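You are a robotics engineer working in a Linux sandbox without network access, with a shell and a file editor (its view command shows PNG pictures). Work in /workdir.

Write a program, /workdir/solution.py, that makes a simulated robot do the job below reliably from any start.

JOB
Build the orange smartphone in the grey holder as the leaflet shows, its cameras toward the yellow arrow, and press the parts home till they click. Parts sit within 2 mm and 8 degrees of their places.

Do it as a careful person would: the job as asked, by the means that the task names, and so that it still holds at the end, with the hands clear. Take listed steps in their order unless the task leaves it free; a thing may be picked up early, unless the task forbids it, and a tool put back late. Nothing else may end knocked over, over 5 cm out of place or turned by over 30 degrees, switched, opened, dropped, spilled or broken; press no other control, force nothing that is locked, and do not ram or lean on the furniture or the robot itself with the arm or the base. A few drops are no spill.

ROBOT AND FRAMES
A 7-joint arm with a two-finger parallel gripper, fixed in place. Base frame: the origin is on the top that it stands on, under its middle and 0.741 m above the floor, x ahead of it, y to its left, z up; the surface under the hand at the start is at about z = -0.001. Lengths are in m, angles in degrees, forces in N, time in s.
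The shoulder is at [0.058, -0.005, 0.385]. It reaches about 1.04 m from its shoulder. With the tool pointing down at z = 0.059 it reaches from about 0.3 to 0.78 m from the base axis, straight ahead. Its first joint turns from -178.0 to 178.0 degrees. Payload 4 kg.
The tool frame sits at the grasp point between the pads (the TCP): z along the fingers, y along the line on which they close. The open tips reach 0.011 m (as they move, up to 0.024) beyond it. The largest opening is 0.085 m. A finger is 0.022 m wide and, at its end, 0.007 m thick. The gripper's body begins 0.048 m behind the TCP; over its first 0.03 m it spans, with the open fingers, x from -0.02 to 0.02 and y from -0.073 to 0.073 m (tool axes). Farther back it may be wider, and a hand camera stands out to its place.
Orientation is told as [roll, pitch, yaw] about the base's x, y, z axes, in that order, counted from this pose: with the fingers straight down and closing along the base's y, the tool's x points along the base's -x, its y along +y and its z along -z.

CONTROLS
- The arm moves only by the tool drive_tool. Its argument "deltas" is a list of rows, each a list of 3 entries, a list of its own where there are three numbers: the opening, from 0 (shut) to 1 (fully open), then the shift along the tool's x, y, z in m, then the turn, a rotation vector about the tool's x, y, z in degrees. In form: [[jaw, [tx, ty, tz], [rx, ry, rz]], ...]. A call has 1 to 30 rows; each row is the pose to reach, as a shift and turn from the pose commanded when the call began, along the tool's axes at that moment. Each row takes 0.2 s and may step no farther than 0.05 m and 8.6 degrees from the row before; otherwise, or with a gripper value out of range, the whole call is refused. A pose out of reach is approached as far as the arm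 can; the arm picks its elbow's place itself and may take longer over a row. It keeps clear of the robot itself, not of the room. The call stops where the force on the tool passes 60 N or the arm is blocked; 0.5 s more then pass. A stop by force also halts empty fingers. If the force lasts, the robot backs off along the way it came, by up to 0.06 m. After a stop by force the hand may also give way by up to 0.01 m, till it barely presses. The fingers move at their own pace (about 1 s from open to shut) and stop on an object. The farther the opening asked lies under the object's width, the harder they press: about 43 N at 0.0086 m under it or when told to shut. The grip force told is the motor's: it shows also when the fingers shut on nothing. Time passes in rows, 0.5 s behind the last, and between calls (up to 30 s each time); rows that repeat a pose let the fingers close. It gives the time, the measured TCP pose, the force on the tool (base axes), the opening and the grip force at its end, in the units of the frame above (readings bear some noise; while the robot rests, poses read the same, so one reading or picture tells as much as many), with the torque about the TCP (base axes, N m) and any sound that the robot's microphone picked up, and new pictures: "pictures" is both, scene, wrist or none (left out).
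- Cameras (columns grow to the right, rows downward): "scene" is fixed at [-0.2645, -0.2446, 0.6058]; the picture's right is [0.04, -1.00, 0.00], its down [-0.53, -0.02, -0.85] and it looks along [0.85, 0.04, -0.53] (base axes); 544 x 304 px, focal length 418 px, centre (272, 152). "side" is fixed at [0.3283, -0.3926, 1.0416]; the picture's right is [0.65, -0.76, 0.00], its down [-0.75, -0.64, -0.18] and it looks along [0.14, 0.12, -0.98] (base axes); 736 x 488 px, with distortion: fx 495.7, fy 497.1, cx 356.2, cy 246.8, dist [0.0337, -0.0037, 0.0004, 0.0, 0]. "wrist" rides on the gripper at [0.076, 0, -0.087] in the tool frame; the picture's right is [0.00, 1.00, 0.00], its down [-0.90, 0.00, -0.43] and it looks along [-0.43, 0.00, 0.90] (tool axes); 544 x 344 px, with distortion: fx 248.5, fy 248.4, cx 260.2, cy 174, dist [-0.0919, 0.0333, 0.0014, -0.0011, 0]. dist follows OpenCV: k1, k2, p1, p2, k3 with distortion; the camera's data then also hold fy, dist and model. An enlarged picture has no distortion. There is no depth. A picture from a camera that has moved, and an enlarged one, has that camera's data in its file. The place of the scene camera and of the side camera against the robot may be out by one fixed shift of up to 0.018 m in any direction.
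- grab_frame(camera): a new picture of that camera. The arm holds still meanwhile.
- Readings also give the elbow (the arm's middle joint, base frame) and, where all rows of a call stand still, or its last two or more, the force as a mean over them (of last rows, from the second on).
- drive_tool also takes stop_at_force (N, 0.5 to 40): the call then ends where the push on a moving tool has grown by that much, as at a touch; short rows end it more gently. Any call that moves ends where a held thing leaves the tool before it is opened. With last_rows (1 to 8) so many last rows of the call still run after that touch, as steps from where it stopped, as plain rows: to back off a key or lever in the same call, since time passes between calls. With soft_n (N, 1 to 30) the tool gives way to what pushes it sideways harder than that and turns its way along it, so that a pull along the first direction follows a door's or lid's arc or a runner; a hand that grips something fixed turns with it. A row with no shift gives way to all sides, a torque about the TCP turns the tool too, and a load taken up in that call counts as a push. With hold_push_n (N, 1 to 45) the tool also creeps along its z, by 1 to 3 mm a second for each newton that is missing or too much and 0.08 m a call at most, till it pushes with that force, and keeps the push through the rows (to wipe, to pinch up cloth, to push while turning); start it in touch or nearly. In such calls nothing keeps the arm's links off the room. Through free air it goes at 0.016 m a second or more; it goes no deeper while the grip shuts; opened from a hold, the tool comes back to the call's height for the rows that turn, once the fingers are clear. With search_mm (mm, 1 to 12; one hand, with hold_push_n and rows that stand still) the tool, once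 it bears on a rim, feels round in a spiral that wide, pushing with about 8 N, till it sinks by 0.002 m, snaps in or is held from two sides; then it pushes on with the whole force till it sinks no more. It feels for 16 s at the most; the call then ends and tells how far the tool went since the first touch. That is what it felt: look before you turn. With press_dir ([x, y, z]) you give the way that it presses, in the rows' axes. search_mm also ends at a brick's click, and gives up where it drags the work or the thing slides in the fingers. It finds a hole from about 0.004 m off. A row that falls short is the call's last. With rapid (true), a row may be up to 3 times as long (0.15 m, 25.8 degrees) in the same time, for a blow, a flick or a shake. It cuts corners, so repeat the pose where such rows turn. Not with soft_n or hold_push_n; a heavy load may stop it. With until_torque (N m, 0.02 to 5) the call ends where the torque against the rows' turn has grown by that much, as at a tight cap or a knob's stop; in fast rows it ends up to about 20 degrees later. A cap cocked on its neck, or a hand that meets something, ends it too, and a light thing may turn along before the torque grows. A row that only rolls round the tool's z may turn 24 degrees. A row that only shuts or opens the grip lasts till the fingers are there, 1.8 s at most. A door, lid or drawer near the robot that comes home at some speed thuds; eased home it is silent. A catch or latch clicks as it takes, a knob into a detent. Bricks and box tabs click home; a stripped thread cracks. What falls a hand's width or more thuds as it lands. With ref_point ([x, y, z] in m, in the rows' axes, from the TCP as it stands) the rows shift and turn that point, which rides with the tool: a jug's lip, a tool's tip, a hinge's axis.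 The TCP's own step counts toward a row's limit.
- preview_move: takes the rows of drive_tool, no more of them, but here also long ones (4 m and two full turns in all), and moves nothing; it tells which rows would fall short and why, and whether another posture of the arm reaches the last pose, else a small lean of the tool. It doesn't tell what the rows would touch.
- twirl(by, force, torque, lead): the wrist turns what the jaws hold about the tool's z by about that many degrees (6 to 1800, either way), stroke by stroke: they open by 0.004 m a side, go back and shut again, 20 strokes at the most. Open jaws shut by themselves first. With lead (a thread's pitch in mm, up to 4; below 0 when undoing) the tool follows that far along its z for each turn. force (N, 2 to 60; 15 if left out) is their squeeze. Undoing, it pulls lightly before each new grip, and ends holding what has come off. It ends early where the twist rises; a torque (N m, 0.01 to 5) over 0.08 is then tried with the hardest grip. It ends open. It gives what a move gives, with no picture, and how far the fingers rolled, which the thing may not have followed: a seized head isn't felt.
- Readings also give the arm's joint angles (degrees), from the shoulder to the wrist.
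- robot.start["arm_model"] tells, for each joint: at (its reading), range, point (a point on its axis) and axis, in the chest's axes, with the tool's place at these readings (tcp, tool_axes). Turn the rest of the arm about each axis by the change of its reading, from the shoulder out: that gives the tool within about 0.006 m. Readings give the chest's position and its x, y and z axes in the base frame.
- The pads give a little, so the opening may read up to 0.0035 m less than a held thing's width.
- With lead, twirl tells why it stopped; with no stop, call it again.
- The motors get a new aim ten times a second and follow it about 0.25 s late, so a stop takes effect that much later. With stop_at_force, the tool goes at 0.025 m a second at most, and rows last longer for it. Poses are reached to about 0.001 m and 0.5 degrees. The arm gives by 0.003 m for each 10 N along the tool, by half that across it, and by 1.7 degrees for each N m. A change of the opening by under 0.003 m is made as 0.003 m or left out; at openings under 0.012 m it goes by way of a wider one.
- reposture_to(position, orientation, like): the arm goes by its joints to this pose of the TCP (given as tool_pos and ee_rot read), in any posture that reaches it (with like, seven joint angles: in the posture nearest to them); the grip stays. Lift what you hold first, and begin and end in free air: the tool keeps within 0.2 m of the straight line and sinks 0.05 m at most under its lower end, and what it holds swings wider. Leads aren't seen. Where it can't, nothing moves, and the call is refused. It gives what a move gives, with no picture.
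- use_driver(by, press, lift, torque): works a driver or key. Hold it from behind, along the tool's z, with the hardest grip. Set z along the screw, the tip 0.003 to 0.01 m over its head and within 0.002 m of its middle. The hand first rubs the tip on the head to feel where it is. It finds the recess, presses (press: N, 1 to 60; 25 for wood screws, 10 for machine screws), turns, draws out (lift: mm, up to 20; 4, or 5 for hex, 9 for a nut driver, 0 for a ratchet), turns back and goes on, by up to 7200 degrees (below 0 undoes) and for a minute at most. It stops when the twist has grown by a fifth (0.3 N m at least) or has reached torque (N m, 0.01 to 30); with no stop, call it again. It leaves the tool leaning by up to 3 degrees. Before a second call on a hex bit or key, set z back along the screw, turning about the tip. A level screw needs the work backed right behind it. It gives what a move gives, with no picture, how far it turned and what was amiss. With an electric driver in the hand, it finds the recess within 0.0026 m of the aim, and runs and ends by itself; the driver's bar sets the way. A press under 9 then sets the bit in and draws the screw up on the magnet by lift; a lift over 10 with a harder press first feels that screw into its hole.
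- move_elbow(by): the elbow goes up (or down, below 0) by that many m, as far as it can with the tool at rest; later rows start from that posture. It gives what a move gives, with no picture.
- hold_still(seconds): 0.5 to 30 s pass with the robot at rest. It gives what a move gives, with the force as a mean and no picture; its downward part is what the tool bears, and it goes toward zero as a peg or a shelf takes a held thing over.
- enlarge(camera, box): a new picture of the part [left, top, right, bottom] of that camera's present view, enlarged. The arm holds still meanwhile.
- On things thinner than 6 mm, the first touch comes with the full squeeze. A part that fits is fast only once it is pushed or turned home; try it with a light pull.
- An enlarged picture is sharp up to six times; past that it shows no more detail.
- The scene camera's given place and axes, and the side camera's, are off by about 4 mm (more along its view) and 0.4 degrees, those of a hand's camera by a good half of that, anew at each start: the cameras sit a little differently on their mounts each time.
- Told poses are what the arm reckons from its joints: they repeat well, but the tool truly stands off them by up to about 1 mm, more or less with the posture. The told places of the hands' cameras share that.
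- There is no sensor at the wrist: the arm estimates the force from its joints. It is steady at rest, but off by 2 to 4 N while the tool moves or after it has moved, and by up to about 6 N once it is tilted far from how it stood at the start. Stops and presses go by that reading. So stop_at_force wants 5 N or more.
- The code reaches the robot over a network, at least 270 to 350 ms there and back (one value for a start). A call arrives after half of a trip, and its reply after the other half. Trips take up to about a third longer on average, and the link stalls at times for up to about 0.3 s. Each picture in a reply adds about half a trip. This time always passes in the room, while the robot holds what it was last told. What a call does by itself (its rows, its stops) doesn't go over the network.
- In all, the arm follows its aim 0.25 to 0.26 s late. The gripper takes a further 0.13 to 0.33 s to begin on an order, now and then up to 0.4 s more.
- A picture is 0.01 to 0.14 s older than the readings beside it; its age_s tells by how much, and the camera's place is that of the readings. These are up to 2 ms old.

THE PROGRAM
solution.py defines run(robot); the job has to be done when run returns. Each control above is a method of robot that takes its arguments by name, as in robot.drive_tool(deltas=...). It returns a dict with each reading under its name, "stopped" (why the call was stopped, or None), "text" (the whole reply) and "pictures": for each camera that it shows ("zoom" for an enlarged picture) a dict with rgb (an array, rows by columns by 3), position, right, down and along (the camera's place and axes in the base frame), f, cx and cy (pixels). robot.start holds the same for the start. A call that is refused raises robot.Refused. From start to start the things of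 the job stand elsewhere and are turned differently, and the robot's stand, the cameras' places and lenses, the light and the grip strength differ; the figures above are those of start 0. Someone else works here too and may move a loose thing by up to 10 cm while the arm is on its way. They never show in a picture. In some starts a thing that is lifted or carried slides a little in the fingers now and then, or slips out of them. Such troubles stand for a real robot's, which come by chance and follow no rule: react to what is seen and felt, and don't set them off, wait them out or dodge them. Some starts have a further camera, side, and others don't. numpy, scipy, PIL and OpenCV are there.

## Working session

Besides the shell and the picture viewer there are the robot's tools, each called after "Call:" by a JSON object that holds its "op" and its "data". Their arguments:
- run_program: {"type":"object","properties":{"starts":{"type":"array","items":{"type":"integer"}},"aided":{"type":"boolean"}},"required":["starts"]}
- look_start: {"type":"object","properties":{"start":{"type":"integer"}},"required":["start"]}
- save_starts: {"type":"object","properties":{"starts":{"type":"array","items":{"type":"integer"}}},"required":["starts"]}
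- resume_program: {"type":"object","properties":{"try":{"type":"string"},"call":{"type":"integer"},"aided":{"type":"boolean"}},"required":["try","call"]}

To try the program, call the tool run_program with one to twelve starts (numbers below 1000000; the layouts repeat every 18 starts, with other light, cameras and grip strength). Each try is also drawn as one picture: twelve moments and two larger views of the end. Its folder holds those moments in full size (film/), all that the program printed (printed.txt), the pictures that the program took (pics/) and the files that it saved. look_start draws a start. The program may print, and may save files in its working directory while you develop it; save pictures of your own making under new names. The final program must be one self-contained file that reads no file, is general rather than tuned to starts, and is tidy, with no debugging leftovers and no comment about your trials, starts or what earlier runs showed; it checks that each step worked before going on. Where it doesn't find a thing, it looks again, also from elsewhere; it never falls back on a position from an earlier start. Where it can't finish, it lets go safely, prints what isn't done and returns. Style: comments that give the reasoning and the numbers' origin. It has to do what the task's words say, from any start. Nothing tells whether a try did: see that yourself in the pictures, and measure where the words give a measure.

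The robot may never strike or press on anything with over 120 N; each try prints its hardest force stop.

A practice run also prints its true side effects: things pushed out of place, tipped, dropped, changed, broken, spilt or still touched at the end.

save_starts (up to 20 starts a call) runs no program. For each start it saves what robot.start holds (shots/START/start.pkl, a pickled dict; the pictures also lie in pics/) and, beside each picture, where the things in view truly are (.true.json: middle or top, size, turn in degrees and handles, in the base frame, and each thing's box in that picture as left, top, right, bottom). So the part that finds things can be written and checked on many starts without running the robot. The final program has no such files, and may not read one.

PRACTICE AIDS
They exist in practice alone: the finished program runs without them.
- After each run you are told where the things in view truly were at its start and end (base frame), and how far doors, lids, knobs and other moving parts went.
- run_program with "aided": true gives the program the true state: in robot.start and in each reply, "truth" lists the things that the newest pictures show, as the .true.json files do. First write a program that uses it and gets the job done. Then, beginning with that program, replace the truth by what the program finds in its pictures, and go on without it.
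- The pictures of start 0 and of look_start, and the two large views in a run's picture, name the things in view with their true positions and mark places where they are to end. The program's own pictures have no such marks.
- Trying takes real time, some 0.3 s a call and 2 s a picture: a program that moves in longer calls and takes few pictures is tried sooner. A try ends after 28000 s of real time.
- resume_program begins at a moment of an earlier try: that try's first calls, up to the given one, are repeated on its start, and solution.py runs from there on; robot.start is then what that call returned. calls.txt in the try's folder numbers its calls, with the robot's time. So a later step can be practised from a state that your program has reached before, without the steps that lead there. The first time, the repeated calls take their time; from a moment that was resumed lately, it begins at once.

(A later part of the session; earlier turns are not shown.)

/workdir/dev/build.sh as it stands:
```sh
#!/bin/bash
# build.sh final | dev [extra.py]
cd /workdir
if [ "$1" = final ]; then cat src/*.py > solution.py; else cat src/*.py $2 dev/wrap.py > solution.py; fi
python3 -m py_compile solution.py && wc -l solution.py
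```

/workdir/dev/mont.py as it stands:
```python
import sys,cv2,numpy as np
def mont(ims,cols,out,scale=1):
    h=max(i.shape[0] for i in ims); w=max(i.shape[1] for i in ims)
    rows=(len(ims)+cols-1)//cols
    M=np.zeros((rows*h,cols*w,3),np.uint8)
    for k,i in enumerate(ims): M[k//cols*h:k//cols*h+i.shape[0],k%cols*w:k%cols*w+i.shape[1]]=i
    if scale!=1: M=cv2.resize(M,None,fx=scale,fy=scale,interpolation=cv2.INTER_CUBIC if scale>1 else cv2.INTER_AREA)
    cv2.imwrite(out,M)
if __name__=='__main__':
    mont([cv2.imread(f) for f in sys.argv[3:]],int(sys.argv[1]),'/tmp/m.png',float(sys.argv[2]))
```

```bash
cd /workdir && cat dev/wrap.py dev/x13.py dev/s.py dev/l.sh dev/w.sh dev/sub.py; cat /tmp/a.py; ls dev; ls runs | tail -20
```

```text
# ---- DEV WRAPPER
import pickle, sys, time, traceback, os
np.set_printoptions(precision=2, suppress=True, linewidth=200)
_log = open('log.txt', 'w', buffering=1); _N = [0]; TRUTH = {}
def show(T): return str(np.r_[T[:3, 3], yaw_of(T), tilt_of(T)].round(2).tolist())
def dbg(*a): print('   #', *a, file=_log)
class _Robot:
    def __init__(s, r):
        s._r = r; s.start = r.start; s.Refused = r.Refused
        for t in r.start.get('truth') or []: TRUTH[t['name']] = t
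    def __getattr__(s, n):
        def call(**k):
            _N[0] += 1
            who = '<'.join(f.name for f in traceback.extract_stack()[::-1][1:7] if f.name not in ('command', '_drive2', '_pick2'))
            try: r = getattr(s._r, n)(**k)
            except s.Refused as e: print(_N[0], n, who, 'REFUSED', e, file=_log); raise
            for t in r.get('truth') or []: TRUTH[t['name']] = t
            o = {a: b for a, b in k.items() if a not in ('deltas', 'camera', 'position', 'orientation', 'like')}
            if 'tool_pos' in r:
                extra = {a: b for a, b in r.items() if a not in s.start and a not in ('truth', 'pictures') and 'mean' not in a and 'joints allow' not in a and 'stopped' not in a}
                odd = [l for l in r['text'].split('\n') if l.split(':')[0] not in r and not l.startswith('stopped')]
                if odd: extra['TEXT'] = odd
                print(_N[0], who, len(k.get('deltas', [])), o or '', 't', r['time'], (np.array(r['tool_pos']) * 1000).round(1).tolist(), r['ee_rot'], 'F', r['contact_force'], 'o', round(r['opening'] * 1000, 1), r['gripper_force'],
                      np.round(r['joint angles']).astype(int).tolist() if 'travel' in who else '', (r['stopped'] or '')[11:50], extra or '', file=_log)
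            else: print(_N[0], who, o, file=_log)
            return r
        return call
os.makedirs('v', exist_ok=True)
_look = Arm.look
def _look2(s, *a, **k):
    v = _look(s, *a, **k); v.n = _N[0]; v.tool = s.T
    d = dict(v.__dict__); d['rgb'] = np.clip(v.rgb + .5, 0, 255).astype(np.uint8); pickle.dump(d, open(f'v/{v.n}.pkl', 'wb'))
    return v
Arm.look = _look2
def draw(v, model, T):
    if not hasattr(v, 'im'): v.im = np.ascontiguousarray(np.clip(v.rgb[..., ::-1], 0, 255).astype(np.uint8))
    P = carry(T, edges_of(model, T, v.T[:3, 3])[0])
    for p in v.pixels(P)[v.shows(P)]: cv2.circle(v.im, tuple(int(round(x * 16)) for x in p), 10, (0, 255, 255), -1, cv2.LINE_AA, 4)
    cv2.putText(v.im, str(getattr(v, 'n', 0)), (4, 18), 0, .6, (255, 0, 255), 2); cv2.imwrite(f'v/{getattr(v, "n", 0)}.jpg', v.im)
_fit = fit
def fit(model, views, T, *a, **k):
    R, share = _fit(model, views, T, *a, **k)
    who = traceback.extract_stack()[-2].name
    if who != 'spot':
        dbg('fit', who, model.name, [getattr(v, 'n', 0) for v in views], show(R), 'd', (inv(T) @ R)[:3, 3], turn_of(inv(T) @ R), 'share %.2f' % share)
        for v in views: draw(v, model, R)
    return R, share
_spot = spot
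def spot(view, model, *a, **k):
    t = time.process_time(); S = _spot(view, model, *a, **k)
    if S and S[0].score > .25 and not any(f.name in ("survey", "find_holder", "search", "readings", "audit") for f in traceback.extract_stack()): dbg('spot', model.name, getattr(view, 'n', 0), [(round(float(s.score), 2), show(s.T)) for s in S[:2]], '%.1fs' % (time.process_time() - t)); draw(view, model, S[0].T)
    return S
def _wrap(cls, name, after):
    f = getattr(cls, name)
    def g(s, *a, **k):
        r = f(s, *a, **k); after(s, r, *a); return r
    setattr(cls, name, g)
_wrap(Job, 'plan', lambda s, h, step: dbg('RES plan', step.part.name, ([step.part] + step.part.overturned).index(s.bench.shape(step.part)), show(s.at[step.part]), h and ('w', h.grip.width, 'yaw', round(yaw_of(h.grip.T)), 'shift', round(float(h.grip.shift), 1), 'lean', h.grip.lean, 'foot 0', 'turn', 0 if h.direct else f'tip{h.release:.0f}', 'doubts', int(s.bench.doubts(s.at[step.part] @ h.grip.T)))))
_wrap(Job, 'inspect', lambda s, m, step: dbg('RES inspect', _N[0], step.part.name, show(inv(s.seat(step)) @ s.at[step.part])))
_wrap(Job, 'nudge', lambda s, m, step: dbg('RES nudge', _N[0]))
_wrap(Job, 'feel', lambda s, z, T, d: dbg('RES feel', _N[0], 'z %.2f off %.2f' % (z, z - T[2, 3])))
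_wrap(Job, 'check_hold', lambda s, r, v: dbg('RES hold', v.n, (s.hold.grip.T @ s.hold.T)[:3, 3], turn_of(s.hold.grip.T @ s.hold.T), 'o %.1f' % s.arm.opening))
_wrap(Bench, 'search', lambda s, r, p: dbg('RES search', _N[0], show(s.at[p]), 'cpu %.0f' % time.process_time()))
_wrap(Bench, 'examine', lambda s, r, p: dbg('RES examine', r.n, ([p] + p.overturned).index(s.shape(p)), show(s.at[p])))
_wrap(Bench, 'readings', lambda s, r, p, v, *a: (dbg('readings', v.n, [(round(float(x.score), 2), ([p] + p.overturned).index(x.shape), show(x.T)) for x in r[:2]]), r and draw(v, r[0].shape, r[0].T)))
_wrap(Job, 'drag_out', lambda s, r, p: dbg('RES drag'))
_wrap(Job, 'swing', lambda s, r, p: dbg('RES swing'))
_wrap(Bench, 'survey', lambda s, r, *a: dbg('RES survey', _N[0], 'missing', [x.name for x in a[0] if x not in s.at], 'cpu %.0f' % time.process_time()))
MODELS = {m.name: m for m in [HOLDER] + [x.part for x in STEPS]}
_fp = Job.fit_part; _ALL = list(STEPS)
def _fp2(s, step):
    os.makedirs('state', exist_ok=True)
    pickle.dump(dict(at={m.name: T for m, T in s.at.items()}, built=[_ALL.index(x) for x in s.built], clicked=[_ALL.index(x) for x in s.clicked], steps=[_ALL.index(x) for x in STEPS], table=s.bench.table, mount=s.arm.mount, jaw=s.arm.jaw, stands={m.name: b for m, b in s.bench.stands.items()}, last={m.name: b for m, b in s.bench.last.items()}, n=_N[0], mats=np.packbits(s.bench.mats > 0), fallen=[m.name for m in s.bench.fallen],
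                     start=_START[0], over=[({k: x for k, x in v.__dict__.items() if k not in ('rgb', 'im')}, a) for v, a in s.bench.overviews]), open(f'state/{_N[0]}.pkl', 'wb'))
    dbg('RES ======', step.part.name, 'call', _N[0], 'real %.0f' % (time.time() - _T0))
    if os.path.exists('/workdir/STOP') or step.part.name == CFG.get('stop'): raise SystemExit('stop')
    _TRIES[step] = _TRIES.get(step, 0) + 1
    if _TRIES[step] > CFG.get('tries', 99):
        if step.part is FRAME: raise SystemExit('tries')
        print('SKIP'); STEPS[:] = [x for x in STEPS if x is not step and x.base is not step.part]; return
    return _fp(s, step)
_TRIES = {}
Job.fit_part = _fp2
_START = [None]; _T0 = time.time()
import json
CFG = json.load(open('/workdir/dev/cfg.json'))
_prep = Job.prepare
def _prep2(s):
    if not _STATE: return _prep(s)
    d = _STATE[0]; s.arm.read(_STATE[1]); s.arm.mount, s.arm.jaw, s.bench.table = d['mount'], d['jaw'], d['table']; s.bench.stands, s.bench.last = ({MODELS[k]: b for k, b in d[f].items()} for f in ('stands', 'last'))
    s.at.update({MODELS[k]: T for k, T in d['at'].items()}); s.built, s.clicked, STEPS[:] = ([_ALL[k] for k in d[f]] for f in ('built', 'clicked', 'steps'))
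    s.bench.mats = np.unpackbits(d['mats'])[:s.bench.mats.size].reshape(s.bench.mats.shape) - .5; s.bench.fallen = {MODELS[k] for k in d['fallen']}
    for vd, a in d['over']:
        v = View.__new__(View); v.__dict__ = vd; s.bench.overviews.append((v, a))
Job.prepare = _prep2
_STATE = []
_run0 = run
def _run(robot):
    if 'arm_model' not in robot.start:
        d = pickle.load(open(CFG['state'], 'rb')); _STATE[:] = d, robot.start; robot.start = d['start']; _N[0] = d['n']
    _START[0] = robot.start
    if CFG.get('only'): STEPS[:] = [x for x in STEPS if any(k in x.part.name for k in CFG['only'])]
    _run0(robot)
def run(robot):
    t = time.time()
    global print
    _print = print
    def print(*a, **k):
        if 'file' in k or str(a[0]).startswith('calls'): _print(*a, **k)
        if 'file' not in k: _print('>>>', *a, file=_log)
    try: _run(_Robot(robot))
    except BaseException: print(traceback.format_exc()[-100:]); dbg(traceback.format_exc())
    print('calls', _N[0], 'real %.0f cpu %.0f' % (time.time() - t, time.process_time()))
import builtins; print = builtins.print
# forced drops for testing the recovery: cfg "drop" = chance per first carry
_rng = np.random.default_rng(); _DROP = [None, set()]
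_drive = Arm.drive; _pick = Job.pick
def _pick2(s, step):
    _DROP[0] = None
    if step not in _DROP[1] and _rng.random() < CFG.get('drop', 0):
        _DROP[1].add(step); _DROP[0] = int(_rng.choice([_rng.integers(2, 8), _rng.integers(8, 24), _rng.integers(8, 24), _rng.integers(24, 45)]))
    _pick(s, step)
def _drive2(s, poses, rest=3, **o):
    if _DROP[0] is not None and s.holds() and s.opening > s.jaw + 5 and len(poses) > 1:
        if _DROP[0] < len(poses):
            k, _DROP[0] = _DROP[0], None; dbg('RES drop')
            steps = [inv(s.T) @ T for T in (poses + poses[-1:] * 3)[:k + 4]]
            s.command('drive_tool', True, deltas=[[(s.jaw if j <= k else min(s.opening + 8, OPEN)) / OPEN, (S[:3, 3] / 1000).tolist(), turn_of(S).tolist()] for j, S in enumerate(steps)])
            s.stopped = 'the held thing left the tool'; raise Trouble('forced')
        _DROP[0] -= len(poses)
    _drive(s, poses, rest, **o)
if CFG.get('drop'): Arm.drive = _drive2; Job.pick = _pick2

def run(robot):
    import os
    n = int(os.getcwd().split('start')[-1])
    job = Job(robot); arm, bench = job.arm, job.bench
    job.prepare()
    if n in (13, 7): return port(job)
    group = CFG['groups'][str(n)]
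    fake = [None]; ex = bench.examine
    def examine(part):
        v = ex(part)
        if fake[0] is part and bench.shape(part) is part: bench.note(part, part.overturned[0], job.at[part])
        return v
    bench.examine = examine
    for step in [x for x in STEPS[::-1] if any(g in x.part.name for g in group)]:
        part, seq = step.part, []
        dbg('RES ======', part.name, 'call', _N[0])
        phase = 0
        for k in range(9):
            if os.path.exists('/workdir/STOP'): return
            try:
                if job.hold or arm.stopped: job.recover()
                fake[0] = part if phase == 1 else None
                if phase == 2:
                    job.approach(step)
                    if bench.shape(part) is part and tilt_of(job.at[part]) < 5: seq.append('UP'); break
                job.pick(step); h = job.hold
                seq.append(f'{_N[0]}:{"ubss"[([part] + part.overturned).index(bench.shape(part))]}{h.grip.lean}>{h.release:.0f}')
                job.lay_aside()
                if phase == 0: phase = 1
                elif h.release == OVER[1]: phase = 2
            except Trouble as t:
                seq.append(f'{_N[0]}!' + str(t)[4:34]); dbg('>>>', t)
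        dbg('TEST', part.name, *seq)
    print('\n' * 30)

def port(job):
    arm, bench = job.arm, job.bench
    pts = carry(job.at[HOLDER], [(x, y, 0) for x in range(-300, 401, 15) for y in range(-300, 141, 15)])
    def free(lean):
        for p in sorted(pts[bench.bare(pts)], key=lambda p: abs(norm(p[:2]) - 480)):
            for tw in range(-125, 126, 25):
                P = arm.upright(*p, tw) @ DOWN; H = P @ Grip(0, np.eye(4), 0, lean, 0).T
                if job.reaches(H) and bench.roomy(H, None) and bench.bare(carry(P, [(x, y, 0) for x in range(-160, 31, 10) for y in (-30, 0, 30)]) if lean < 0 else carry(P, [(x, y, 0) for x in range(-40, 41, 10) for y in (-40, 0, 40)])).all(): return P
    try:
        P = free(-48); arm.jaw = 0
        for lean in (-48, -52, -56, -60, -66):
            job.arm.travel(raised(P @ Grip(0, np.eye(4), 0, lean, 0).T, 45), 90); arm.touch(60)
            dbg('TEST cam', lean, round(carry(arm.T, [(x, 0, fingertip(0)) for x in (-11, 11)])[:, 2].min() - bench.table, 1)); arm.rise(45)
    except Exception as t: dbg('TEST', t)
    step = [x for x in STEPS if x.part is PORT_BOARD][0]; part = step.part; seq = []
    for k in range(22):
        if os.path.exists('/workdir/STOP'): return
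        try:
            job.pick(step); h = job.hold
            seq.append(f'{_N[0]}:{"ubss"[([part] + part.overturned).index(bench.shape(part))]}{h.grip.width:.0f}L{h.grip.lean}>{h.release:.0f}')
            if h.direct: job.check_hold(arm.look(carry(arm.T @ h.T, part.corners(24))))
            if h.direct and k > 4:
                P = free(65); arm.travel(raised(P @ Grip(0, np.eye(4), 0, 65, 0).T, 40), 90)
                arm.move(raised(arm.T, 25) @ pose(turn=(0, 35, 0))); bench.lose(part, arm.T @ h.T); job.hold = None; arm.grip(30); arm.move(arm.T @ pose(turn=(0, -35, 0)))
            else: job.lay_aside()
        except Trouble as t:
            seq.append(f'{_N[0]}!' + str(t)[4:34]); dbg('>>>', t)
            with contextlib.suppress(Trouble): job.recover()
        dbg('SEQ', seq[-1])
    dbg('TEST', *seq)
    print('\n' * 30)
#!/usr/bin/env python3
# summary of runs: s.py 022 [-q]
import sys,glob,re
for r in sorted(glob.glob(f'/workdir/runs/{sys.argv[1]}*')):
    out=[r.split('/')[-1]]; lastF=0
    for l in open(r+'/log.txt'):
        l=re.sub(r'np.float64\(([^)]*)\)',r'\1',l.strip())
        if m:=re.match(r'# RES ====== (.*) call (\d+)',l): out.append(f'{m[2]} {m[1][:9]}:')
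        elif m:=re.match(r"# RES plan .*'yaw', (\S+), 'shift', (\S+), 'lean', (\S+), 'foot (\S+)', 'turn', (\S+), 'doubts', (\d+)",l):
            out[-1]=re.sub(r' \(y[^)]*\)$','',out[-1])+f' (y{m[1]}'+(f' s{float(m[2]):.0f}' if float(m[2]) else '')+(f' L{m[3]}' if m[3]!='0' else '')+(' aside' if m[5]=='None' else ' aside'+m[5] if 'tip' in m[5] else '')+(f' d{m[6]}' if m[6]!='0' else '')+')'
        elif m:=re.match(r'# RES inspect .*\[(.*)\]',l): v=eval(m[1]); out[-1]+=f' [{v[0]:.1f} {v[1]:.1f} {v[3]:.0f}]'.replace('0.','.')
        elif m:=re.match(r'# RES feel .* off (\S+)',l): out[-1]+=f' z{float(m[1]):.1f}'
        elif m:=re.match(r'# RES survey (\d+) missing (.*) cpu',l): out[-1]+=f' SURVEY@{m[1]}{m[2]}'
        elif l.startswith('# RES nudge'): out[-1]+=' NUDGE'
        elif l.startswith('# RES drag'): out[-1]+=' DRAG'
        elif l.startswith('# RES swing'): out[-1]+=' SWING'
        elif l.startswith('# RES drop'): out[-1]+=' DROP'
        elif m:=re.match(r'# RES search (\d+)',l): out[-1]+=f' S@{m[1]}'
        elif m:=re.match(r'# RES examine (\d+) (\d) \[(.*)\]',l): v=eval(m[3]); out[-1]+=(f' {("back","side","side")[int(m[2])-1]}@{m[1]}' if m[2]!='0' else f' tilt{v[4]:.0f}@{m[1]}' if v[4]>.5 else '')
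        elif l.startswith('>>>'): out[-1]+=' !'+l[4:70].replace('; trying again','').replace('the ','')
        elif m:=re.search(r"^\d+ drive<(\w+).*F \[\S+ \S+ (\S+)\].*'heard': '([^']*)'",l): out[-1]+=f' {m[3]}@{float(m[2]):.0f}'+('' if m[1]=='press' else '/'+m[1])
    if '-q' in sys.argv: out=[o for k,o in enumerate(out) if k==0 or '!' in o or 'aside' in o or (k+1<len(out) and out[k+1].split(':')[0].split(' ',1)[1]==o.split(':')[0].split(' ',1)[1])]
    print('\n'.join(out))
#!/bin/bash
# l.sh [run] [from to] : log of the run, compact
r=$(ls -d /workdir/runs/${1}* | head -1); sed -e 's/<run//g' -e 's/<<module>//' -e 's/, / /g' -e 's/  */ /g' -e 's/^\([0-9]*\) drive</\1 /' -e 's/np.float64(\([^)]*\))/\1/g' -e 's/<fit_part//; s/<_fp2//; s/<build//; s/<_look2//; s/<g / /; s/: the force on the tool changed b//' -e "s/'//g" $r/log.txt | awk -v a=${2:-0} -v b=${3:-99999} '/^[0-9]+ /{n=$1} n+0>=a && n+0<=b' | cut -c1-190
#!/bin/bash
# w.sh run cols scale start:n ...   (n = call; the last picture at or before it; suffix r = raw)
rm -f /tmp/m.png
python3 - "$@" <<'P'
import sys,os,pickle,cv2,numpy as np
sys.path.insert(0,'/workdir/dev'); from mont import mont
ims=[]
for a in sys.argv[4:]:
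    *R,s,n=a.split(":"); r=f"/workdir/runs/{(R or sys.argv[1:])[0]}_start{s}"; k=int(n.strip('r'))
    while not os.path.exists(f'{r}/v/{k}.pkl'): k-=1
    f=f'{r}/v/{k}.jpg'
    im=cv2.imread(f) if os.path.exists(f) and 'r' not in n else np.ascontiguousarray(pickle.load(open(f'{r}/v/{k}.pkl','rb'))['rgb'][...,::-1])
    im[:24,:130]=0; cv2.putText(im,f'{s}:{k}',(4,20),0,.8,(255,255,255),2); ims.append(im)
mont(ims,int(sys.argv[2]),'/tmp/m.png',float(sys.argv[3]))
P
def sub(f,*pairs):
    f='/workdir/'+f; s=open(f).read()
    for a,b in zip(pairs[::2],pairs[1::2]):
        if isinstance(a,tuple): i=s.index(a[0]); j=s.index(a[1],i) if a[1] else len(s); s=s[:i]+b+s[j:]
        else: assert s.count(a)==1,(f,a,s.count(a)); s=s.replace(a,b)
    open(f,'w').write(s)
from recon import *
ims=[]
for s in (3,5,9,7):
  t=time.time(); job=recon('033',s,200); b=job.bench; print(len(b.overviews),round(time.time()-t,1),end=' ')
  P=lattice(job.at[HOLDER],150,2).reshape(-1,3); d=b.depths(P,None).reshape(301,301); ims.append(cv2.applyColorMap(np.clip(np.sqrt(np.maximum(d,0))*50,0,255).astype(np.uint8),cv2.COLORMAP_JET))
  for st in STEPS:
    if st.part in job.at and st.part is not WIDE_BRACKET:
      b.note(st.part,st.part,job.at[st.part]); h=job.plan(st); print(h and f'{round(yaw_of(h.grip.T))}{"" if h.direct else "a"}',end=' '); b.note(st.part,st.part,job.seat(st))
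  print()
mont(ims,4,'/tmp/m.png',1)
base.py
build.sh
cfg.json
close.py
conf.py
crops.py
e1.py
e2.py
e3.py
e4.py
hand.py
hb.py
l.sh
load.py
masks.py
mont.py
pb.py
recon.py
reg.py
resid.py
s.py
sub.py
sv.py
t.py
v.sh
vis.py
w.sh
wrap.py
x0.py
x1.py
x10.py
x11.py
x12.py
x13.py
x2.py
x3.py
x4.py
x5.py
x6.py
x7.py
x8.py
x9.py
029_start1
029_start16
029_start2
029_start4
029_start8
030_start10
030_start12
030_start16
030_start4
031_start10
031_start4
032_start13
032_start3
032_start5
032_start7
032_start9
033_start3
033_start5
033_start7
033_start9
```

```bash
cd /workdir && cat dev/recon.py dev/load.py && sed -i 's/if st.part in job.at and st.part is not WIDE_BRACKET:/if st.part in job.at and st.base in job.at and st.part is not WIDE_BRACKET:/' /tmp/a.py && cp /tmp/a.py dev/a.py && cd dev && rm -f /tmp/m.png && python3 a.py
```

```text
from load import *
from conf import truths
import re
def recon(run,s,upto=1e9):
    class R: start=pickle.load(open(f'/workdir/shots/{s}/start.pkl','rb'))
    job=Job(R); b=job.bench; M={x.part.name:x.part for x in STEPS}
    for l in open(f'/workdir/runs/{run}_start{s}/log.txt'):
        if (m:=re.match(r'(\d+) look<_look2<oversee',l)) and int(m[1])<upto: v=view(f'{run}_start{s}',m[1]); b.chart(v)
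        if m:=re.match(r"\s*# spot holder \d+ \[\([\d.]+, '\[(.*?)\]",l): x=eval(m[1]); job.at[HOLDER]=level(*x[:4]); b.table=x[2]
    for n,T in truths(s).items(): b.note(M[n],M[n],T)
    return job
import glob,sys,types,pickle,json,time
sys.path.insert(0,'/workdir/dev')
from mont import mont
open('/tmp/S.py','w').write(''.join(open(f).read() for f in sorted(glob.glob('/workdir/src/*.py'))))
sys.path.insert(0,'/tmp')
from S import *
np.set_printoptions(precision=2,suppress=True,linewidth=200)
def show(T): return np.r_[T[:3,3],yaw_of(T),tilt_of(T)].round(1)
def truth(i):
    T={}
    for f in glob.glob(f'/workdir/shots/{i}/pics/*.true.json'):
        for t in json.load(open(f))['things']: T[t['name']]=t
    return T
def view(run,n):
    d=pickle.load(open(sorted(glob.glob(f'/workdir/runs/{run}*'))[0]+f'/v/{n}.pkl','rb')); v=View.__new__(View); v.__dict__=d; v.rgb=v.rgb.astype(np.float32); return v
def overlay(v,items,scale=2):
    im=cv2.resize(np.ascontiguousarray(v.rgb[...,::-1].astype(np.uint8)),None,fx=scale,fy=scale,interpolation=cv2.INTER_CUBIC)
    for model,T in items:
        P=carry(T,edges_of(model,T,v.T[:3,3])[0])
        for p in v.pixels(P)[v.shows(P)]: cv2.circle(im,tuple(int(round(((x+.5)*scale-.5)*16)) for x in p),14,(0,255,255),-1,cv2.LINE_AA,4)
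    return im
20 3.3 90 180 180 180 180 180 90 90 90 0 90 90 180 90 -90 -90 180 180 
20 3.3 90 180 180 180 180 180 90 90 90 180 90 90 180 90a 90 
20 2.9 90 180 90 180 180 180 90 90 -90 180 90 90 180 -90a -90 
10 1.5 90 90 90 0 0 90 90 90 90 0 90 90 0 90 90 
```

View /tmp/m.png

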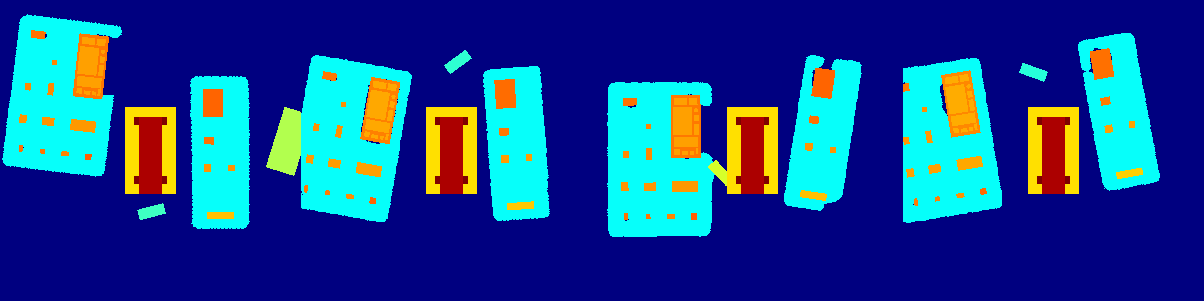

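```bash
cd /workdir && echo '{"tries":8}' > dev/cfg.json && rm -f STOP && dev/build.sh dev
```

```text
1759 solution.py
```

Call:
{"op": "run_program", "data": {"starts": [16,12,10,14,5,0]}}

```text
start 16: the program ran to its end; ended at 2265 s after 1100 calls; force stops 0; side effects: none; picture: runs/034_start16/film.png
truly, at the start (base frame, m): small phone frame middle [0.444, 0.192, 0.006], turned 10.0 degrees; phone earpiece middle [0.384, 0.365, 0.006], turned 10.0 degrees; headphone jack middle [0.296, 0.349, 0.006], turned 10.0 degrees; sim reader middle [0.362, 0.234, 0.006], turned 10.0 degrees; memory card reader middle [0.317, 0.226, 0.006], turned 10.0 degrees; vibration motor middle [0.371, 0.18, 0.006], turned 10.0 degrees; phone loudspeaker middle [0.696, 0.191, 0.006], turned -1.0 degrees; rear camera middle [0.43, 0.372, 0.007], turned 10.0 degrees; front camera middle [0.339, 0.357, 0.006], turned 10.0 degrees; small main board middle [0.422, 0.31, 0.006], turned 10.0 degrees; large shield middle [0.353, 0.298, 0.006], turned 10.0 degrees; small shield middle [0.304, 0.29, 0.006], turned 10.0 degrees; charging port board middle [0.342, 0.124, 0.006], turned 10.0 degrees; small phone battery middle [0.702, 0.116, 0.007], turned -1.0 degrees; wide board bracket middle [0.918, 0.349, -0.004], turned 29.0 degrees; narrow antenna bracket middle [0.721, 0.341, 0.003], turned -1.0 degrees
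truly, at the end (base frame, m): small phone frame middle [0.59, 0.264, 0.019], turned -2.0 degrees; phone earpiece middle [0.59, 0.317, 0.021], turned -2.0 degrees; headphone jack middle [0.614, 0.313, 0.022], turned -1.0 degrees; sim reader middle [0.611, 0.269, 0.021], turned -2.0 degrees; memory card reader middle [0.61, 0.247, 0.021], turned -2.0 degrees; vibration motor middle [0.609, 0.232, 0.021], turned 9.0 degrees; phone loudspeaker middle [0.603, 0.214, 0.022], turned -2.0 degrees; rear camera middle [0.574, 0.316, 0.022], turned -3.0 degrees; front camera middle [0.604, 0.317, 0.022], turned 0.0 degrees; small main board middle [0.591, 0.296, 0.021], turned -2.0 degrees; large shield middle [0.581, 0.296, 0.023], turned -2.0 degrees; small shield middle [0.602, 0.295, 0.023], turned -2.0 degrees; charging port board middle [0.577, 0.215, 0.022], turned -1.0 degrees; small phone battery middle [0.583, 0.254, 0.023], turned -2.0 degrees; wide board bracket middle [0.591, 0.296, 0.023], turned -2.0 degrees; narrow antenna bracket middle [0.588, 0.215, 0.023], turned -2.0 degrees
calls 1100 real 1760 cpu 115

start 12: the program ran to its end; ended at 6859 s after 2416 calls; force stops 0; side effects: none; picture: runs/034_start12/film.png
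truly, at the start (base frame, m): small phone frame middle [0.293, 0.1, 0.003], turned -136.0 degrees; phone earpiece middle [0.44, -0.008, 0.003], turned -136.0 degrees; headphone jack middle [0.505, 0.055, 0.003], turned -136.0 degrees; sim reader middle [0.384, 0.112, 0.003], turned -136.0 degrees; memory card reader middle [0.417, 0.145, 0.003], turned -136.0 degrees; phone loudspeaker middle [0.213, -0.181, 0.003], turned -136.0 degrees; rear camera middle [0.408, -0.04, 0.004], turned -136.0 degrees; front camera middle [0.473, 0.024, 0.003], turned -136.0 degrees; small main board middle [0.378, 0.016, 0.002], turned -136.0 degrees; large shield middle [0.428, 0.065, 0.003], turned -136.0 degrees; small shield middle [0.464, 0.1, 0.003], turned -136.0 degrees; charging port board middle [0.338, 0.214, 0.003], turned -136.0 degrees; small phone battery middle [0.156, -0.132, 0.003], turned -136.0 degrees; wide board bracket middle [0.156, -0.385, -0.002], turned 175.0 degrees; narrow antenna bracket middle [0.302, -0.303, 0.0], turned -136.0 degrees; orange phone cover middle [0.133, -0.375, -0.006], turned -152.0 degrees
truly, at the end (base frame, m): small phone frame middle [0.331, -0.124, 0.016], turned -137.0 degrees; headphone jack middle [0.283, -0.178, -0.008], turned 110.0 degrees; sim reader middle [0.32, -0.143, 0.018], turned -137.0 degrees; memory card reader middle [-0.091, -0.225, -0.006], turned -75.0 degrees; phone loudspeaker middle [0.286, -0.098, 0.019], turned -137.0 degrees; large shield middle [0.36, -0.14, 0.02], turned -139.0 degrees; small shield middle [0.345, -0.155, 0.02], turned -137.0 degrees; charging port board middle [0.305, -0.08, 0.019], turned -136.0 degrees; small phone battery middle [0.329, -0.112, 0.019], turned -137.0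 degrees; wide board bracket middle [0.353, -0.147, 0.02], turned 43.0 degrees; narrow antenna bracket middle [0.297, -0.088, 0.02], turned -137.0 degrees; orange phone cover middle [0.331, -0.124, 0.021], turned -137.0 degrees; camera glass middle [0.379, -0.149, 0.025], turned -137.0 degrees; fingerprint sensor middle [0.349, -0.143, 0.025], turned -131.0 degrees; leaflet middle [0.497, -0.352, 0.123], turned -134.0 degrees; teal parts mat middle [0.215, -0.214, -0.004], turned -136.0 degrees
calls 2416 real 8221 cpu 3443

start 10: the program ran to its end; ended at 9080 s after 2436 calls; force stops 0; side effects: none; picture: runs/034_start10/film.png
truly, at the start (base frame, m): small phone frame middle [0.422, 0.079, 0.011], turned -144.0 degrees; phone earpiece middle [0.552, -0.049, 0.011], turned -144.0 degrees; headphone jack middle [0.625, 0.004, 0.011], turned -144.0 degrees; sim reader middle [0.514, 0.078, 0.011], turned -144.0 degrees; memory card reader middle [0.551, 0.105, 0.011], turned -144.0 degrees; vibration motor middle [0.482, 0.123, 0.011], turned -144.0 degrees; phone loudspeaker middle [0.256, -0.144, 0.011], turned -138.0 degrees; rear camera middle [0.515, -0.076, 0.012], turned -144.0 degrees; front camera middle [0.59, -0.022, 0.011], turned -144.0 degrees; small main board middle [0.494, -0.017, 0.01], turned -144.0 degrees; large shield middle [0.551, 0.025, 0.011], turned -144.0 degrees; small shield middle [0.591, 0.054, 0.011], turned -144.0 degrees; charging port board middle [0.483, 0.186, 0.011], turned -144.0 degrees; small phone battery middle [0.201, -0.093, 0.011], turned -138.0 degrees; wide board bracket middle [0.334, -0.276, 0.009], turned -129.0 degrees; narrow antenna bracket middle [0.34, -0.27, 0.008],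 turned -138.0 degrees
truly, at the end (base frame, m): small phone frame middle [0.377, -0.084, 0.024], turned -136.0 degrees; phone earpiece middle [0.415, -0.121, 0.026], turned -136.0 degrees; headphone jack middle [0.395, -0.136, 0.027], turned -138.0 degrees; sim reader middle [0.366, -0.103, 0.026], turned -136.0 degrees; memory card reader middle [0.351, -0.087, 0.026], turned -136.0 degrees; vibration motor middle [0.34, -0.075, 0.026], turned 177.0 degrees; phone loudspeaker middle [0.332, -0.058, 0.027], turned -136.0 degrees; rear camera middle [0.425, -0.109, 0.027], turned -136.0 degrees; front camera middle [0.405, -0.131, 0.027], turned -137.0 degrees; small main board middle [0.399, -0.107, 0.026], turned -136.0 degrees; large shield middle [0.406, -0.1, 0.028], turned -136.0 degrees; small shield middle [0.391, -0.115, 0.028], turned -136.0 degrees; charging port board middle [0.35, -0.041, 0.027], turned -135.0 degrees; small phone battery middle [0.374, -0.072, 0.027], turned -136.0 degrees; wide board bracket middle [0.242, -0.376, 0.001], turned -138.0 degrees; narrow antenna bracket middle [0.255, -0.367, 0.0], turned -151.0 degrees
calls 2436 real 11665 cpu 5975

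start 14: the program ran to its end; ended at 5461 s after 2531 calls; force stops 6, the hardest at 60 N; side effects: none; picture: runs/034_start14/film.png
truly, at the start (base frame, m): small phone frame middle [0.363, 0.162, 0.009], turned -136.0 degrees; phone earpiece middle [0.509, 0.053, 0.009], turned -136.0 degrees; headphone jack middle [0.574, 0.116, 0.009], turned -136.0 degrees; sim reader middle [0.454, 0.174, 0.009], turned -136.0 degrees; memory card reader middle [0.487, 0.206, 0.009], turned -136.0 degrees; vibration motor middle [0.416, 0.213, 0.009], turned -136.0 degrees; phone loudspeaker middle [0.252, -0.123, 0.009], turned -136.0 degrees; rear camera middle [0.476, 0.021, 0.01], turned -136.0 degrees; front camera middle [0.543, 0.085, 0.009], turned -136.0 degrees; small main board middle [0.448, 0.077, 0.009], turned -136.0 degrees; large shield middle [0.498, 0.125, 0.009], turned -136.0 degrees; small shield middle [0.534, 0.16, 0.009], turned -136.0 degrees; charging port board middle [0.409, 0.276, 0.009], turned -136.0 degrees; small phone battery middle [0.195, -0.074, 0.01], turned -136.0 degrees; wide board bracket middle [0.162, 0.08, -0.001], turned -120.0 degrees; narrow antenna bracket middle [0.34, -0.247, 0.006], turned -136.0 degrees
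truly, at the end (base frame, m): small phone frame middle [0.359, -0.035, 0.022], turned -133.0 degrees; phone earpiece middle [0.414, -0.087, 0.02], turned -163.0 degrees; headphone jack middle [0.38, -0.086, 0.025], turned 47.0 degrees; sim reader middle [0.348, -0.056, 0.025], turned -133.0 degrees; memory card reader middle [0.332, -0.041, 0.025], turned -133.0 degrees; vibration motor middle [0.302, -0.048, 0.008], turned 36.0 degrees; phone loudspeaker middle [0.303, 0.031, 0.008], turned -123.0 degrees; rear camera middle [0.409, -0.057, 0.025], turned -135.0 degrees; front camera middle [0.389, -0.081, 0.025], turned -134.0 degrees; small main board middle [0.382, -0.057, 0.024], turned -133.0 degrees; large shield middle [0.389, -0.049, 0.026], turned -133.0 degrees; small shield middle [0.375, -0.065, 0.026], turned -133.0 degrees; charging port board middle [0.33, 0.007, 0.025], turned -132.0 degrees; small phone battery middle [0.354, -0.026, 0.026], turned -133.0 degrees; wide board bracket middle [0.392, -0.01, 0.014], turned -133.0 degrees; narrow antenna bracket middle [0.323, -0.001, 0.026], turned -136.0 degrees
calls 2531 real 5608 cpu 1350

start 5: the program ran to its end; ended at 7959 s after 2742 calls; force stops 0; side effects: none; picture: runs/034_start5/film.png
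truly, at the start (base frame, m): small phone frame middle [0.406, 0.135, 0.009], turned -123.0 degrees; phone earpiece middle [0.573, 0.062, 0.009], turned -123.0 degrees; headphone jack middle [0.622, 0.137, 0.01], turned -123.0 degrees; sim reader middle [0.493, 0.167, 0.009], turned -123.0 degrees; memory card reader middle [0.518, 0.206, 0.009], turned -123.0 degrees; vibration motor middle [0.447, 0.197, 0.009], turned -123.0 degrees; phone loudspeaker middle [0.268, -0.075, 0.01], turned -137.0 degrees; rear camera middle [0.548, 0.023, 0.01], turned -123.0 degrees; front camera middle [0.598, 0.1, 0.01], turned -123.0 degrees; small main board middle [0.508, 0.071, 0.009], turned -123.0 degrees; large shield middle [0.546, 0.13, 0.009], turned -123.0 degrees; small shield middle [0.573, 0.172, 0.009], turned -123.0 degrees; charging port board middle [0.425, 0.256, 0.01], turned -123.0 degrees; small phone battery middle [0.211, -0.025, 0.01], turned -137.0 degrees; wide board bracket middle [0.229, 0.088, -0.001], turned -169.0 degrees; narrow antenna bracket middle [0.354, -0.2, 0.007], turned -137.0 degrees
truly, at the end (base frame, m): small phone frame middle [0.367, -0.023, 0.022], turned -133.0 degrees; phone earpiece middle [0.421, -0.068, 0.022], turned -133.0 degrees; headphone jack middle [0.345, -0.068, 0.01], turned -89.0 degrees; sim reader middle [0.357, -0.043, 0.025], turned -133.0 degrees; memory card reader middle [0.341, -0.028, 0.025], turned -132.0 degrees; vibration motor middle [0.33, -0.017, 0.025], turned -110.0 degrees; phone loudspeaker middle [0.32, 0.0, 0.025], turned -132.0 degrees; rear camera middle [0.417, -0.045, 0.026], turned -133.0 degrees; front camera middle [0.398, -0.068, 0.025], turned -133.0 degrees; small main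 board middle [0.39, -0.045, 0.024], turned -133.0 degrees; large shield middle [0.397, -0.037, 0.026], turned -133.0 degrees; small shield middle [0.383, -0.053, 0.026], turned -133.0 degrees; charging port board middle [0.338, 0.019, 0.025], turned -132.0 degrees; small phone battery middle [0.364, -0.011, 0.025], turned -133.0 degrees; wide board bracket middle [0.39, -0.045, 0.027], turned -133.0 degrees; narrow antenna bracket middle [0.331, 0.011, 0.027], turned -133.0 degrees
calls 2742 real 9347 cpu 3872

start 0: the program ran to its end; ended at 2041 s after 1005 calls; force stops 0; side effects: none; picture: runs/034_start0/film.png
truly, at the start (base frame, m): small phone frame middle [0.416, -0.206, 0.012], turned -24.0 degrees; phone earpiece middle [0.461, -0.029, 0.012], turned -24.0 degrees; headphone jack middle [0.379, 0.008, 0.012], turned -24.0 degrees; sim reader middle [0.37, -0.125, 0.012], turned -24.0 degrees; memory card reader middle [0.328, -0.107, 0.012], turned -24.0 degrees; phone loudspeaker middle [0.58, -0.348, 0.012], turned -55.0 degrees; rear camera middle [0.503, -0.047, 0.013], turned -24.0 degrees; front camera middle [0.419, -0.01, 0.012], turned -24.0 degrees; small main board middle [0.462, -0.095, 0.011], turned -24.0 degrees; large shield middle [0.398, -0.067, 0.011], turned -24.0 degrees; small shield middle [0.353, -0.046, 0.011], turned -24.0 degrees; charging port board middle [0.293, -0.206, 0.012], turned -24.0 degrees; small phone battery middle [0.522, -0.396, 0.012], turned -55.0 degrees; wide board bracket middle [0.625, -0.423, 0.003], turned -17.0 degrees; narrow antenna bracket middle [0.716, -0.28, 0.009], turned -55.0 degrees; orange phone cover middle [0.81, -0.44, 0.003], turned 105.0 degrees
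truly, at the end (base frame, m): small phone frame middle [0.592, -0.197, 0.025], turned -50.0 degrees; phone earpiece middle [0.631, -0.161, 0.027], turned -50.0 degrees; headphone jack middle [0.644, -0.181, 0.028], turned -50.0 degrees; sim reader middle [0.61, -0.209, 0.027], turned -50.0 degrees; memory card reader middle [0.605, -0.278, 0.001], turned 6.0 degrees; phone loudspeaker middle [0.563, -0.24, 0.028], turned -50.0 degrees; rear camera middle [0.619, -0.15, 0.028], turned -50.0 degrees; front camera middle [0.64, -0.172, 0.028], turned -50.0 degrees; small main board middle [0.616, -0.177, 0.027], turned -49.0 degrees; large shield middle [0.609, -0.169, 0.029], turned -51.0 degrees; small shield middle [0.623, -0.185, 0.029], turned -48.0 degrees; charging port board middle [0.547, -0.221, 0.028], turned -50.0 degrees; small phone battery middle [0.58, -0.199, 0.028], turned -50.0 degrees; wide board bracket middle [0.616, -0.177, 0.029], turned -50.0 degrees; narrow antenna bracket middle [0.554, -0.229, 0.029], turned -50.0 degrees; orange phone cover middle [0.592, -0.197, 0.029], turned -50.0 degrees
calls 1005 real 1580 cpu 109
```

```bash
cd /workdir && python3 dev/s.py 034_start16 && python3 dev/s.py 034_start0
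```

```text
034_start16 SURVEY@5[] z0.1 z-2.7 SURVEY@124[]
124 frame: (y-90) [.4 .5 0] z-1.3
163 headphone: (y-90) [-.0 -.0 -0] z-1.6
200 earpiece: (y-90) [-.1 .3 -1] z-1.6
230 front cam: (y0 s-6) [-.2 .0 3] z-0.1 snap@28
287 rear came: (y0) [-.2 -.0 -1] z-0.4 snap@14
322 vibration: (y0) [-.0 .2 -1] z-1.6
354 memory ca: (y90) [.1 -.3 -0] z-1.7 [.1 .2 0] z-1.6
399 sim reade: (y90) [.0 -.2 -0] z-1.6
445 loudspeak: (y90) [.2 -.6 -0] z-1.6
473 charging : (y180) [-2.1 1.7 1] z-0.2 NUDGE [-2.3 2.7 1] z-0.4 NUDGE [-2.2 3.1 1] z-0.4 NUDGE [-2.1 3.4 1] z-0.3 NUDGE [-2.0 3.6 0] z-0.1 NUDGE !charging port board does not go home as it lies
535 charging : (y90 s-8) !charging port board does not sit in fingers
552 charging : (y90 s-8) !fingers missed charging port board
562 charging : (y-90 s8) [-.6 -.1 0] z-0.1 snap@23
598 main boar: (y-90) [.6 -.2 -0] z-0.2 snap@35 [.5 .2 -1] z-1.6
642 large shi: (y90) [.2 -.3 -0] z0.0 snap@15
687 small shi: (y180 s-6) [.4 .1 0] z0.1 snap@13
723 battery: (y90) [.1 .4 -0] z-0.2 snap@16 pop@1/rise
759 wide brac: (y180 L45 aside'tip45' d1) tilt2@762 (y180 s16 L40 aside'tip40')
775 wide brac: (y90) !frame is not where it was
801 wide brac: (y90) !frame is not where it was
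822 wide brac: (y90) [-.1 1.0 -1] z-0.1 NUDGE [.4 .8 -0] z-0.1 NUDGE [.4 1.0 -0] z0.0 NUDGE [.1 -.5 -0] z-0.2 snap@29 [.1 1.2 -0] z0.5 NUDGE [.1 -.5 -0] z-1.5
910 narrow br: (y180 s8 L4) [.6 .0 0] z-0.2 snap@19
945 orange co: SWING S@964 SWING S@975 (y90 L35 aside'tip35')
991 orange co: (y90 s22) [-.5 .6 -0] z-0.1 snap@20
1032 fingerpri: (y0 s6 L-4) [.7 .6 -1] z-1.3 NUDGE [.5 .5 -1] z-1.8 snap@11
1069 camera gl: (y0) [.3 .1 -1] z-1.5 snap@11 !The phone is built. !calls 1100 real 1760 cpu 115
034_start0 SURVEY@5[] z1.5 z2.6 SURVEY@123[]
123 frame: (y90) [-.6 .1 -0] z-1.5
155 headphone: (y90) [.1 -.0 0] z-1.5
182 earpiece: (y90) [-.2 .2 0] z-1.6
207 front cam: (y0 s-6) [-.4 -.0 -2] z-0.1 snap@9
239 rear came: (y0) [-.4 .2 -0] z-0.1 snap@37
281 vibration: (y0) [-.4 -.0 0] z-1.7
309 memory ca: (y-90) [.1 .0 -0] z-1.6
336 sim reade: (y-90) [-.1 -.1 -0] z-1.8
372 loudspeak: (y-90) [.1 -.1 -1] z-1.5
402 charging : (y180 s-3) [-.2 -.4 -1] z-0.1 snap@28
447 main boar: (y90) [.1 .3 0] z0.1 snap@32
484 large shi: (y90) [.0 .1 -2] z-1.3 snap@14
519 small shi: (y0 s-6) [.3 .1 2] snap@-0/touch z-2.5
560 battery: (y-90) [.2 .5 -0] z-0.1 snap@20 [.8 5.1 -9] z0.7 NUDGE [.1 1.2 0] z0.9 NUDGE [.5 .2 -0] z-1.6 tilt20@672 !earpiece does not lie flat at its seat
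676 earpiece: (y90 s6 aside'tip-20') tilt20@678 (y90 s6 aside'tip-20') !fingers missed earpiece
700 earpiece: (y-90 s-6 aside'tip20' d3) z0.2 DRAG S@711 (y180 s-3) [-.3 -.4 0] z-1.4
744 wide brac: (y90) tilt5@746 (y0 aside'tip-4') tilt4@748 (y0 aside'tip-4') !arm stopped in row 1: held thing left tool; comman
755 wide brac: (y0 s-8 aside'tip-4') tilt4@757 (y0 aside'tip-4') !arm stopped in row 1: held thing left tool; comman
765 wide brac: (y0 s-8 aside'tip-4') tilt4@767 (y0 aside'tip-4') !arm stopped in row 1: held thing left tool; comman
774 wide brac: (y0 s-8 aside'tip-4') tilt4@776 (y0 aside'tip-4') z-2.4 DRAG S@785 (y90) !wide bracket is not where it was
788 wide brac: S@792 (y90 L-8) [.1 .6 -1] z-0.2 snap@20 [.4 -1.5 0] z-0.7 NUDGE [.5 -.0 0] z-1.6
858 narrow br: (y-90) tilt2@860 (y-90) [-.2 .3 -0] z-0.2 snap@27
901 orange co: (y90 s44 L45 aside'tip45')
915 orange co: (y90) [.1 -.1 0] z-0.1 snap@17
948 fingerpri: (y90) [-.4 .4 -0] z-1.5 snap@9
978 camera gl: (y90) [-.5 .6 -0] z-1.2 snap@9 !The phone is built. !calls 1005 real 1580 cpu 109
```

```bash
cd /workdir && for s in 12 10; do python3 dev/s.py 034_start$s | cut -c1-420; done
```

```text
034_start12 SURVEY@6[] z0.2 z-5.6 SURVEY@128[]
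128 frame: (y-90) [-.3 .0 0] z-1.5
159 headphone: (y0) [-.2 -.1 1] z-1.5
187 earpiece: (y0) [-.1 .0 -1] z-1.6
227 front cam: (y0 s-6) [-.3 .1 1] z0.0 snap@13
262 rear came: (y0) [-.1 .1 0] z-0.2 snap@13
288 vibration: (y90) [.1 -.2 -0] z-1.6
320 memory ca: (y90) [.3 -.1 -0] z-1.6
351 sim reade: (y90) [-.1 -.1 -1] z-1.5
389 loudspeak: (y-90 s6 L-4) [.2 .3 -0] z-1.5
419 charging : (y0 s3) [-.2 .2 1] z0.0 snap@21
452 main boar: (y90) [-.2 .3 0] z0.0 snap@33
484 large shi: (y90) [.2 .3 -2] z-1.5 snap@6
515 small shi: (y0) [-.4 .1 0] z-1.3 snap@13
542 battery: (y-90 s-8 L-16 aside'tip-16')
556 battery: (y-90) !battery is not where it was
609 battery: thud@2/follow S@711 (y-90) !arm stopped in row 2: held thing left tool; comman
741 battery: S@745 [3.2 -3.7 0] z0.1 NUDGE [2.5 -3.2 0] z0.1 NUDGE [.6 -.7 0] z0.1 NUDGE [.1 -.1 -0] z-0.2 snap@21 !headphone jack is not where it was
783 headphone: !headphone jack is not in sight
904 headphone: !headphone jack is not in sight
1035 headphone: S@1163 (y180 s-9) tilt90@1165 (y180 s-8 L20 aside'tip55') tilt90@1167 z-1.8 DRAG S@1198 (y-90) back@1200 (y-90 s-3 aside'tip0') !fingers missed headphone jack
1207 headphone: (y90 s3 aside'tip0') back@1209 (y90 aside'tip0') !fingers missed headphone jack
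1216 headphone: (y90 s3 aside'tip0') back@1218 (y90 aside'tip0') !fingers missed headphone jack
1224 headphone: (y-90 aside'tip0') back@1226 (y-90 s6 L-8 aside'tip-8') z0.4 DRAG S@1248 (y-90 s-3) back@1250 (y-90 aside'tip0') !fingers missed headphone jack
1256 headphone: (y90 aside'tip0') back@1258 (y90 aside'tip0') !fingers missed headphone jack
1265 headphone: !SKIP
1265 wide brac: (y90) tilt7@1268 (y90 aside'tip5')
1280 wide brac: (y-90) [-.0 .4 -3] z-0.1 NUDGE [.2 -.4 0] z-0.2 snap@14 !earpiece does not lie flat at its seat
1324 earpiece: !earpiece is not where it was
1327 earpiece: S@1470 (y90 s3) !earpiece is not where it was
1473 earpiece: S@1609 (y-90 s-10) tilt90@1611 (y180 s-6 aside'tip55') tilt90@1613 (y180 s-6 aside'tip55') tilt39@1615 z3.6 DRAG S@1768 (y0 s3 L-4) !earpiece is not where it was
1771 earpiece: S@1911 (y90 s-10) tilt90@1913 (y0 s-6 aside'tip55') tilt90@1915 (y180 s-6 aside'tip55') !earpiece is not where it was
1918 earpiece: S@2049 (y-90 s6 L-12) !earpiece is not where it was
2052 earpiece: S@2181 (y90 s-6 L4) !earpiece is not where it was
2184 earpiece: S@2214 (y90 s-6) tilt90@2216 (y0 s-6 aside'tip55') tilt90@2218 (y180 s-6 aside'tip55') !earpiece is not where it was
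2221 earpiece: !SKIP
2221 narrow br: (y-90 d4) [-.7 .0 -2] z0.1 NUDGE [-.4 .1 -0] z0.1 snap@30 !sim reader is not where it was
2267 sim reade: S@2271 (y0 L55 aside'tip55')
2284 sim reade: (y-90) [.3 -.2 1] z-1.6
2321 orange co: (y-90) [-.0 .3 0] z-0.1 snap@24
2357 fingerpri: (y-90) [.8 -1.6 -0] snap@3/touch z-1.9 NUDGE [.6 -1.6 0]
2388 camera gl: (y-90) [-.3 -.3 0] z-1.2 snap@15 !The phone is built. !calls 2416 real 8221 cpu 3443
034_start10 SURVEY@13[] z-1.2 z-5.2 SURVEY@143['narrow bracket']
143 frame: (y-90) [-.4 .1 -0] z-1.5
170 headphone: (y-90) [.0 .3 0] z-1.7
200 earpiece: (y0) [-.4 -.0 -0] z-1.8
240 front cam: (y0 s-6) [-.4 -.1 -1] z-0.4 snap@12
268 rear came: (y0) [-.4 -.0 0] z-0.1 snap@12
294 vibration: (y0) [-.5 -.1 0] z-1.7
320 memory ca: (y90) [-.0 -.2 1] z-1.6
352 sim reade: (y90) [.3 -.4 -0] z-1.6
381 loudspeak: (y-90 s6 L-4) [-.1 .1 -0] z-1.5 [.2 -.2 -0] z-1.7
417 charging : (y180 s-6) [-.2 -.1 0] z-0.2 snap@27
460 main boar: (y-90) [-.5 .1 0] z-0.0 snap@34 [.5 -.1 0] z-1.7
503 large shi: (y-90) [.2 .1 1] z-0.0 snap@13
538 small shi: (y0 s-6) [-.5 .1 0] z-0.1 snap@12
569 battery: (y-90 L-16 aside'tip-16')
583 battery: (y-90) [.3 .9 0] z-0.1 NUDGE [.2 .3 0] z-0.0 snap@14
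648 wide brac: (y-90 d4) tilt2@650 (y0 aside'tip2' d2) tilt2@652 (y0 aside'tip2' d2)
663 wide brac: (y-90 d1) tilt2@665 (y-90 aside'tip0' d1) !fingers missed wide bracket
675 wide brac: (y180 s-8 aside'tip-2') tilt2@677 (y180 aside'tip-2')
690 wide brac: (y-90 d1) !fingers missed wide bracket
700 wide brac: (y-90 s-3 d1) !arm stopped in row 1: held thing left tool; comman
712 wide brac: (y-90 d1) !fingers missed wide bracket
723 wide brac: (y-90 s-3 d1) z1.5 DRAG S@734 (y-90) !arm stopped in row 1: held thing left tool; comman
744 wide brac: (y-90) !fingers missed wide bracket
759 wide brac: !SKIP
759 narrow br: S@938 (y-90) !narrow bracket is not where it was
942 narrow br: S@1130 (y90) tilt61@1133 (y90 s-6 aside'tip55') !narrow bracket is not where it was
1137 narrow br: S@1331 (y0 s-15) !narrow bracket is not where it was
1334 narrow br: S@1532 (y0 s33 L-4) tilt70@1534 (y180 aside'tip55') !narrow bracket is not where it was
1538 narrow br: S@1740 (y90 s-14) !narrow bracket is not where it was
1743 narrow br: S@1933 (y90 s6) !narrow bracket is not where it was
1936 narrow br: S@2133 (y-90) !narrow bracket is not where it was
2136 narrow br: S@2329 (y90) !narrow bracket is not where it was
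2332 narrow br: !SKIP
2332 orange co: (y-90) [-.3 .2 0] z-0.2 snap@23
2360 fingerpri: (y-90) [.4 -1.5 0] z-1.1 NUDGE [.4 -1.0 0] z-1.1 NUDGE [.5 -.1 0] z-1.2 snap@14
2405 camera gl: (y-90) [.0 -.3 0] z-1.1 snap@13 !The phone is built. !calls 2436 real 11665 cpu 5975
```

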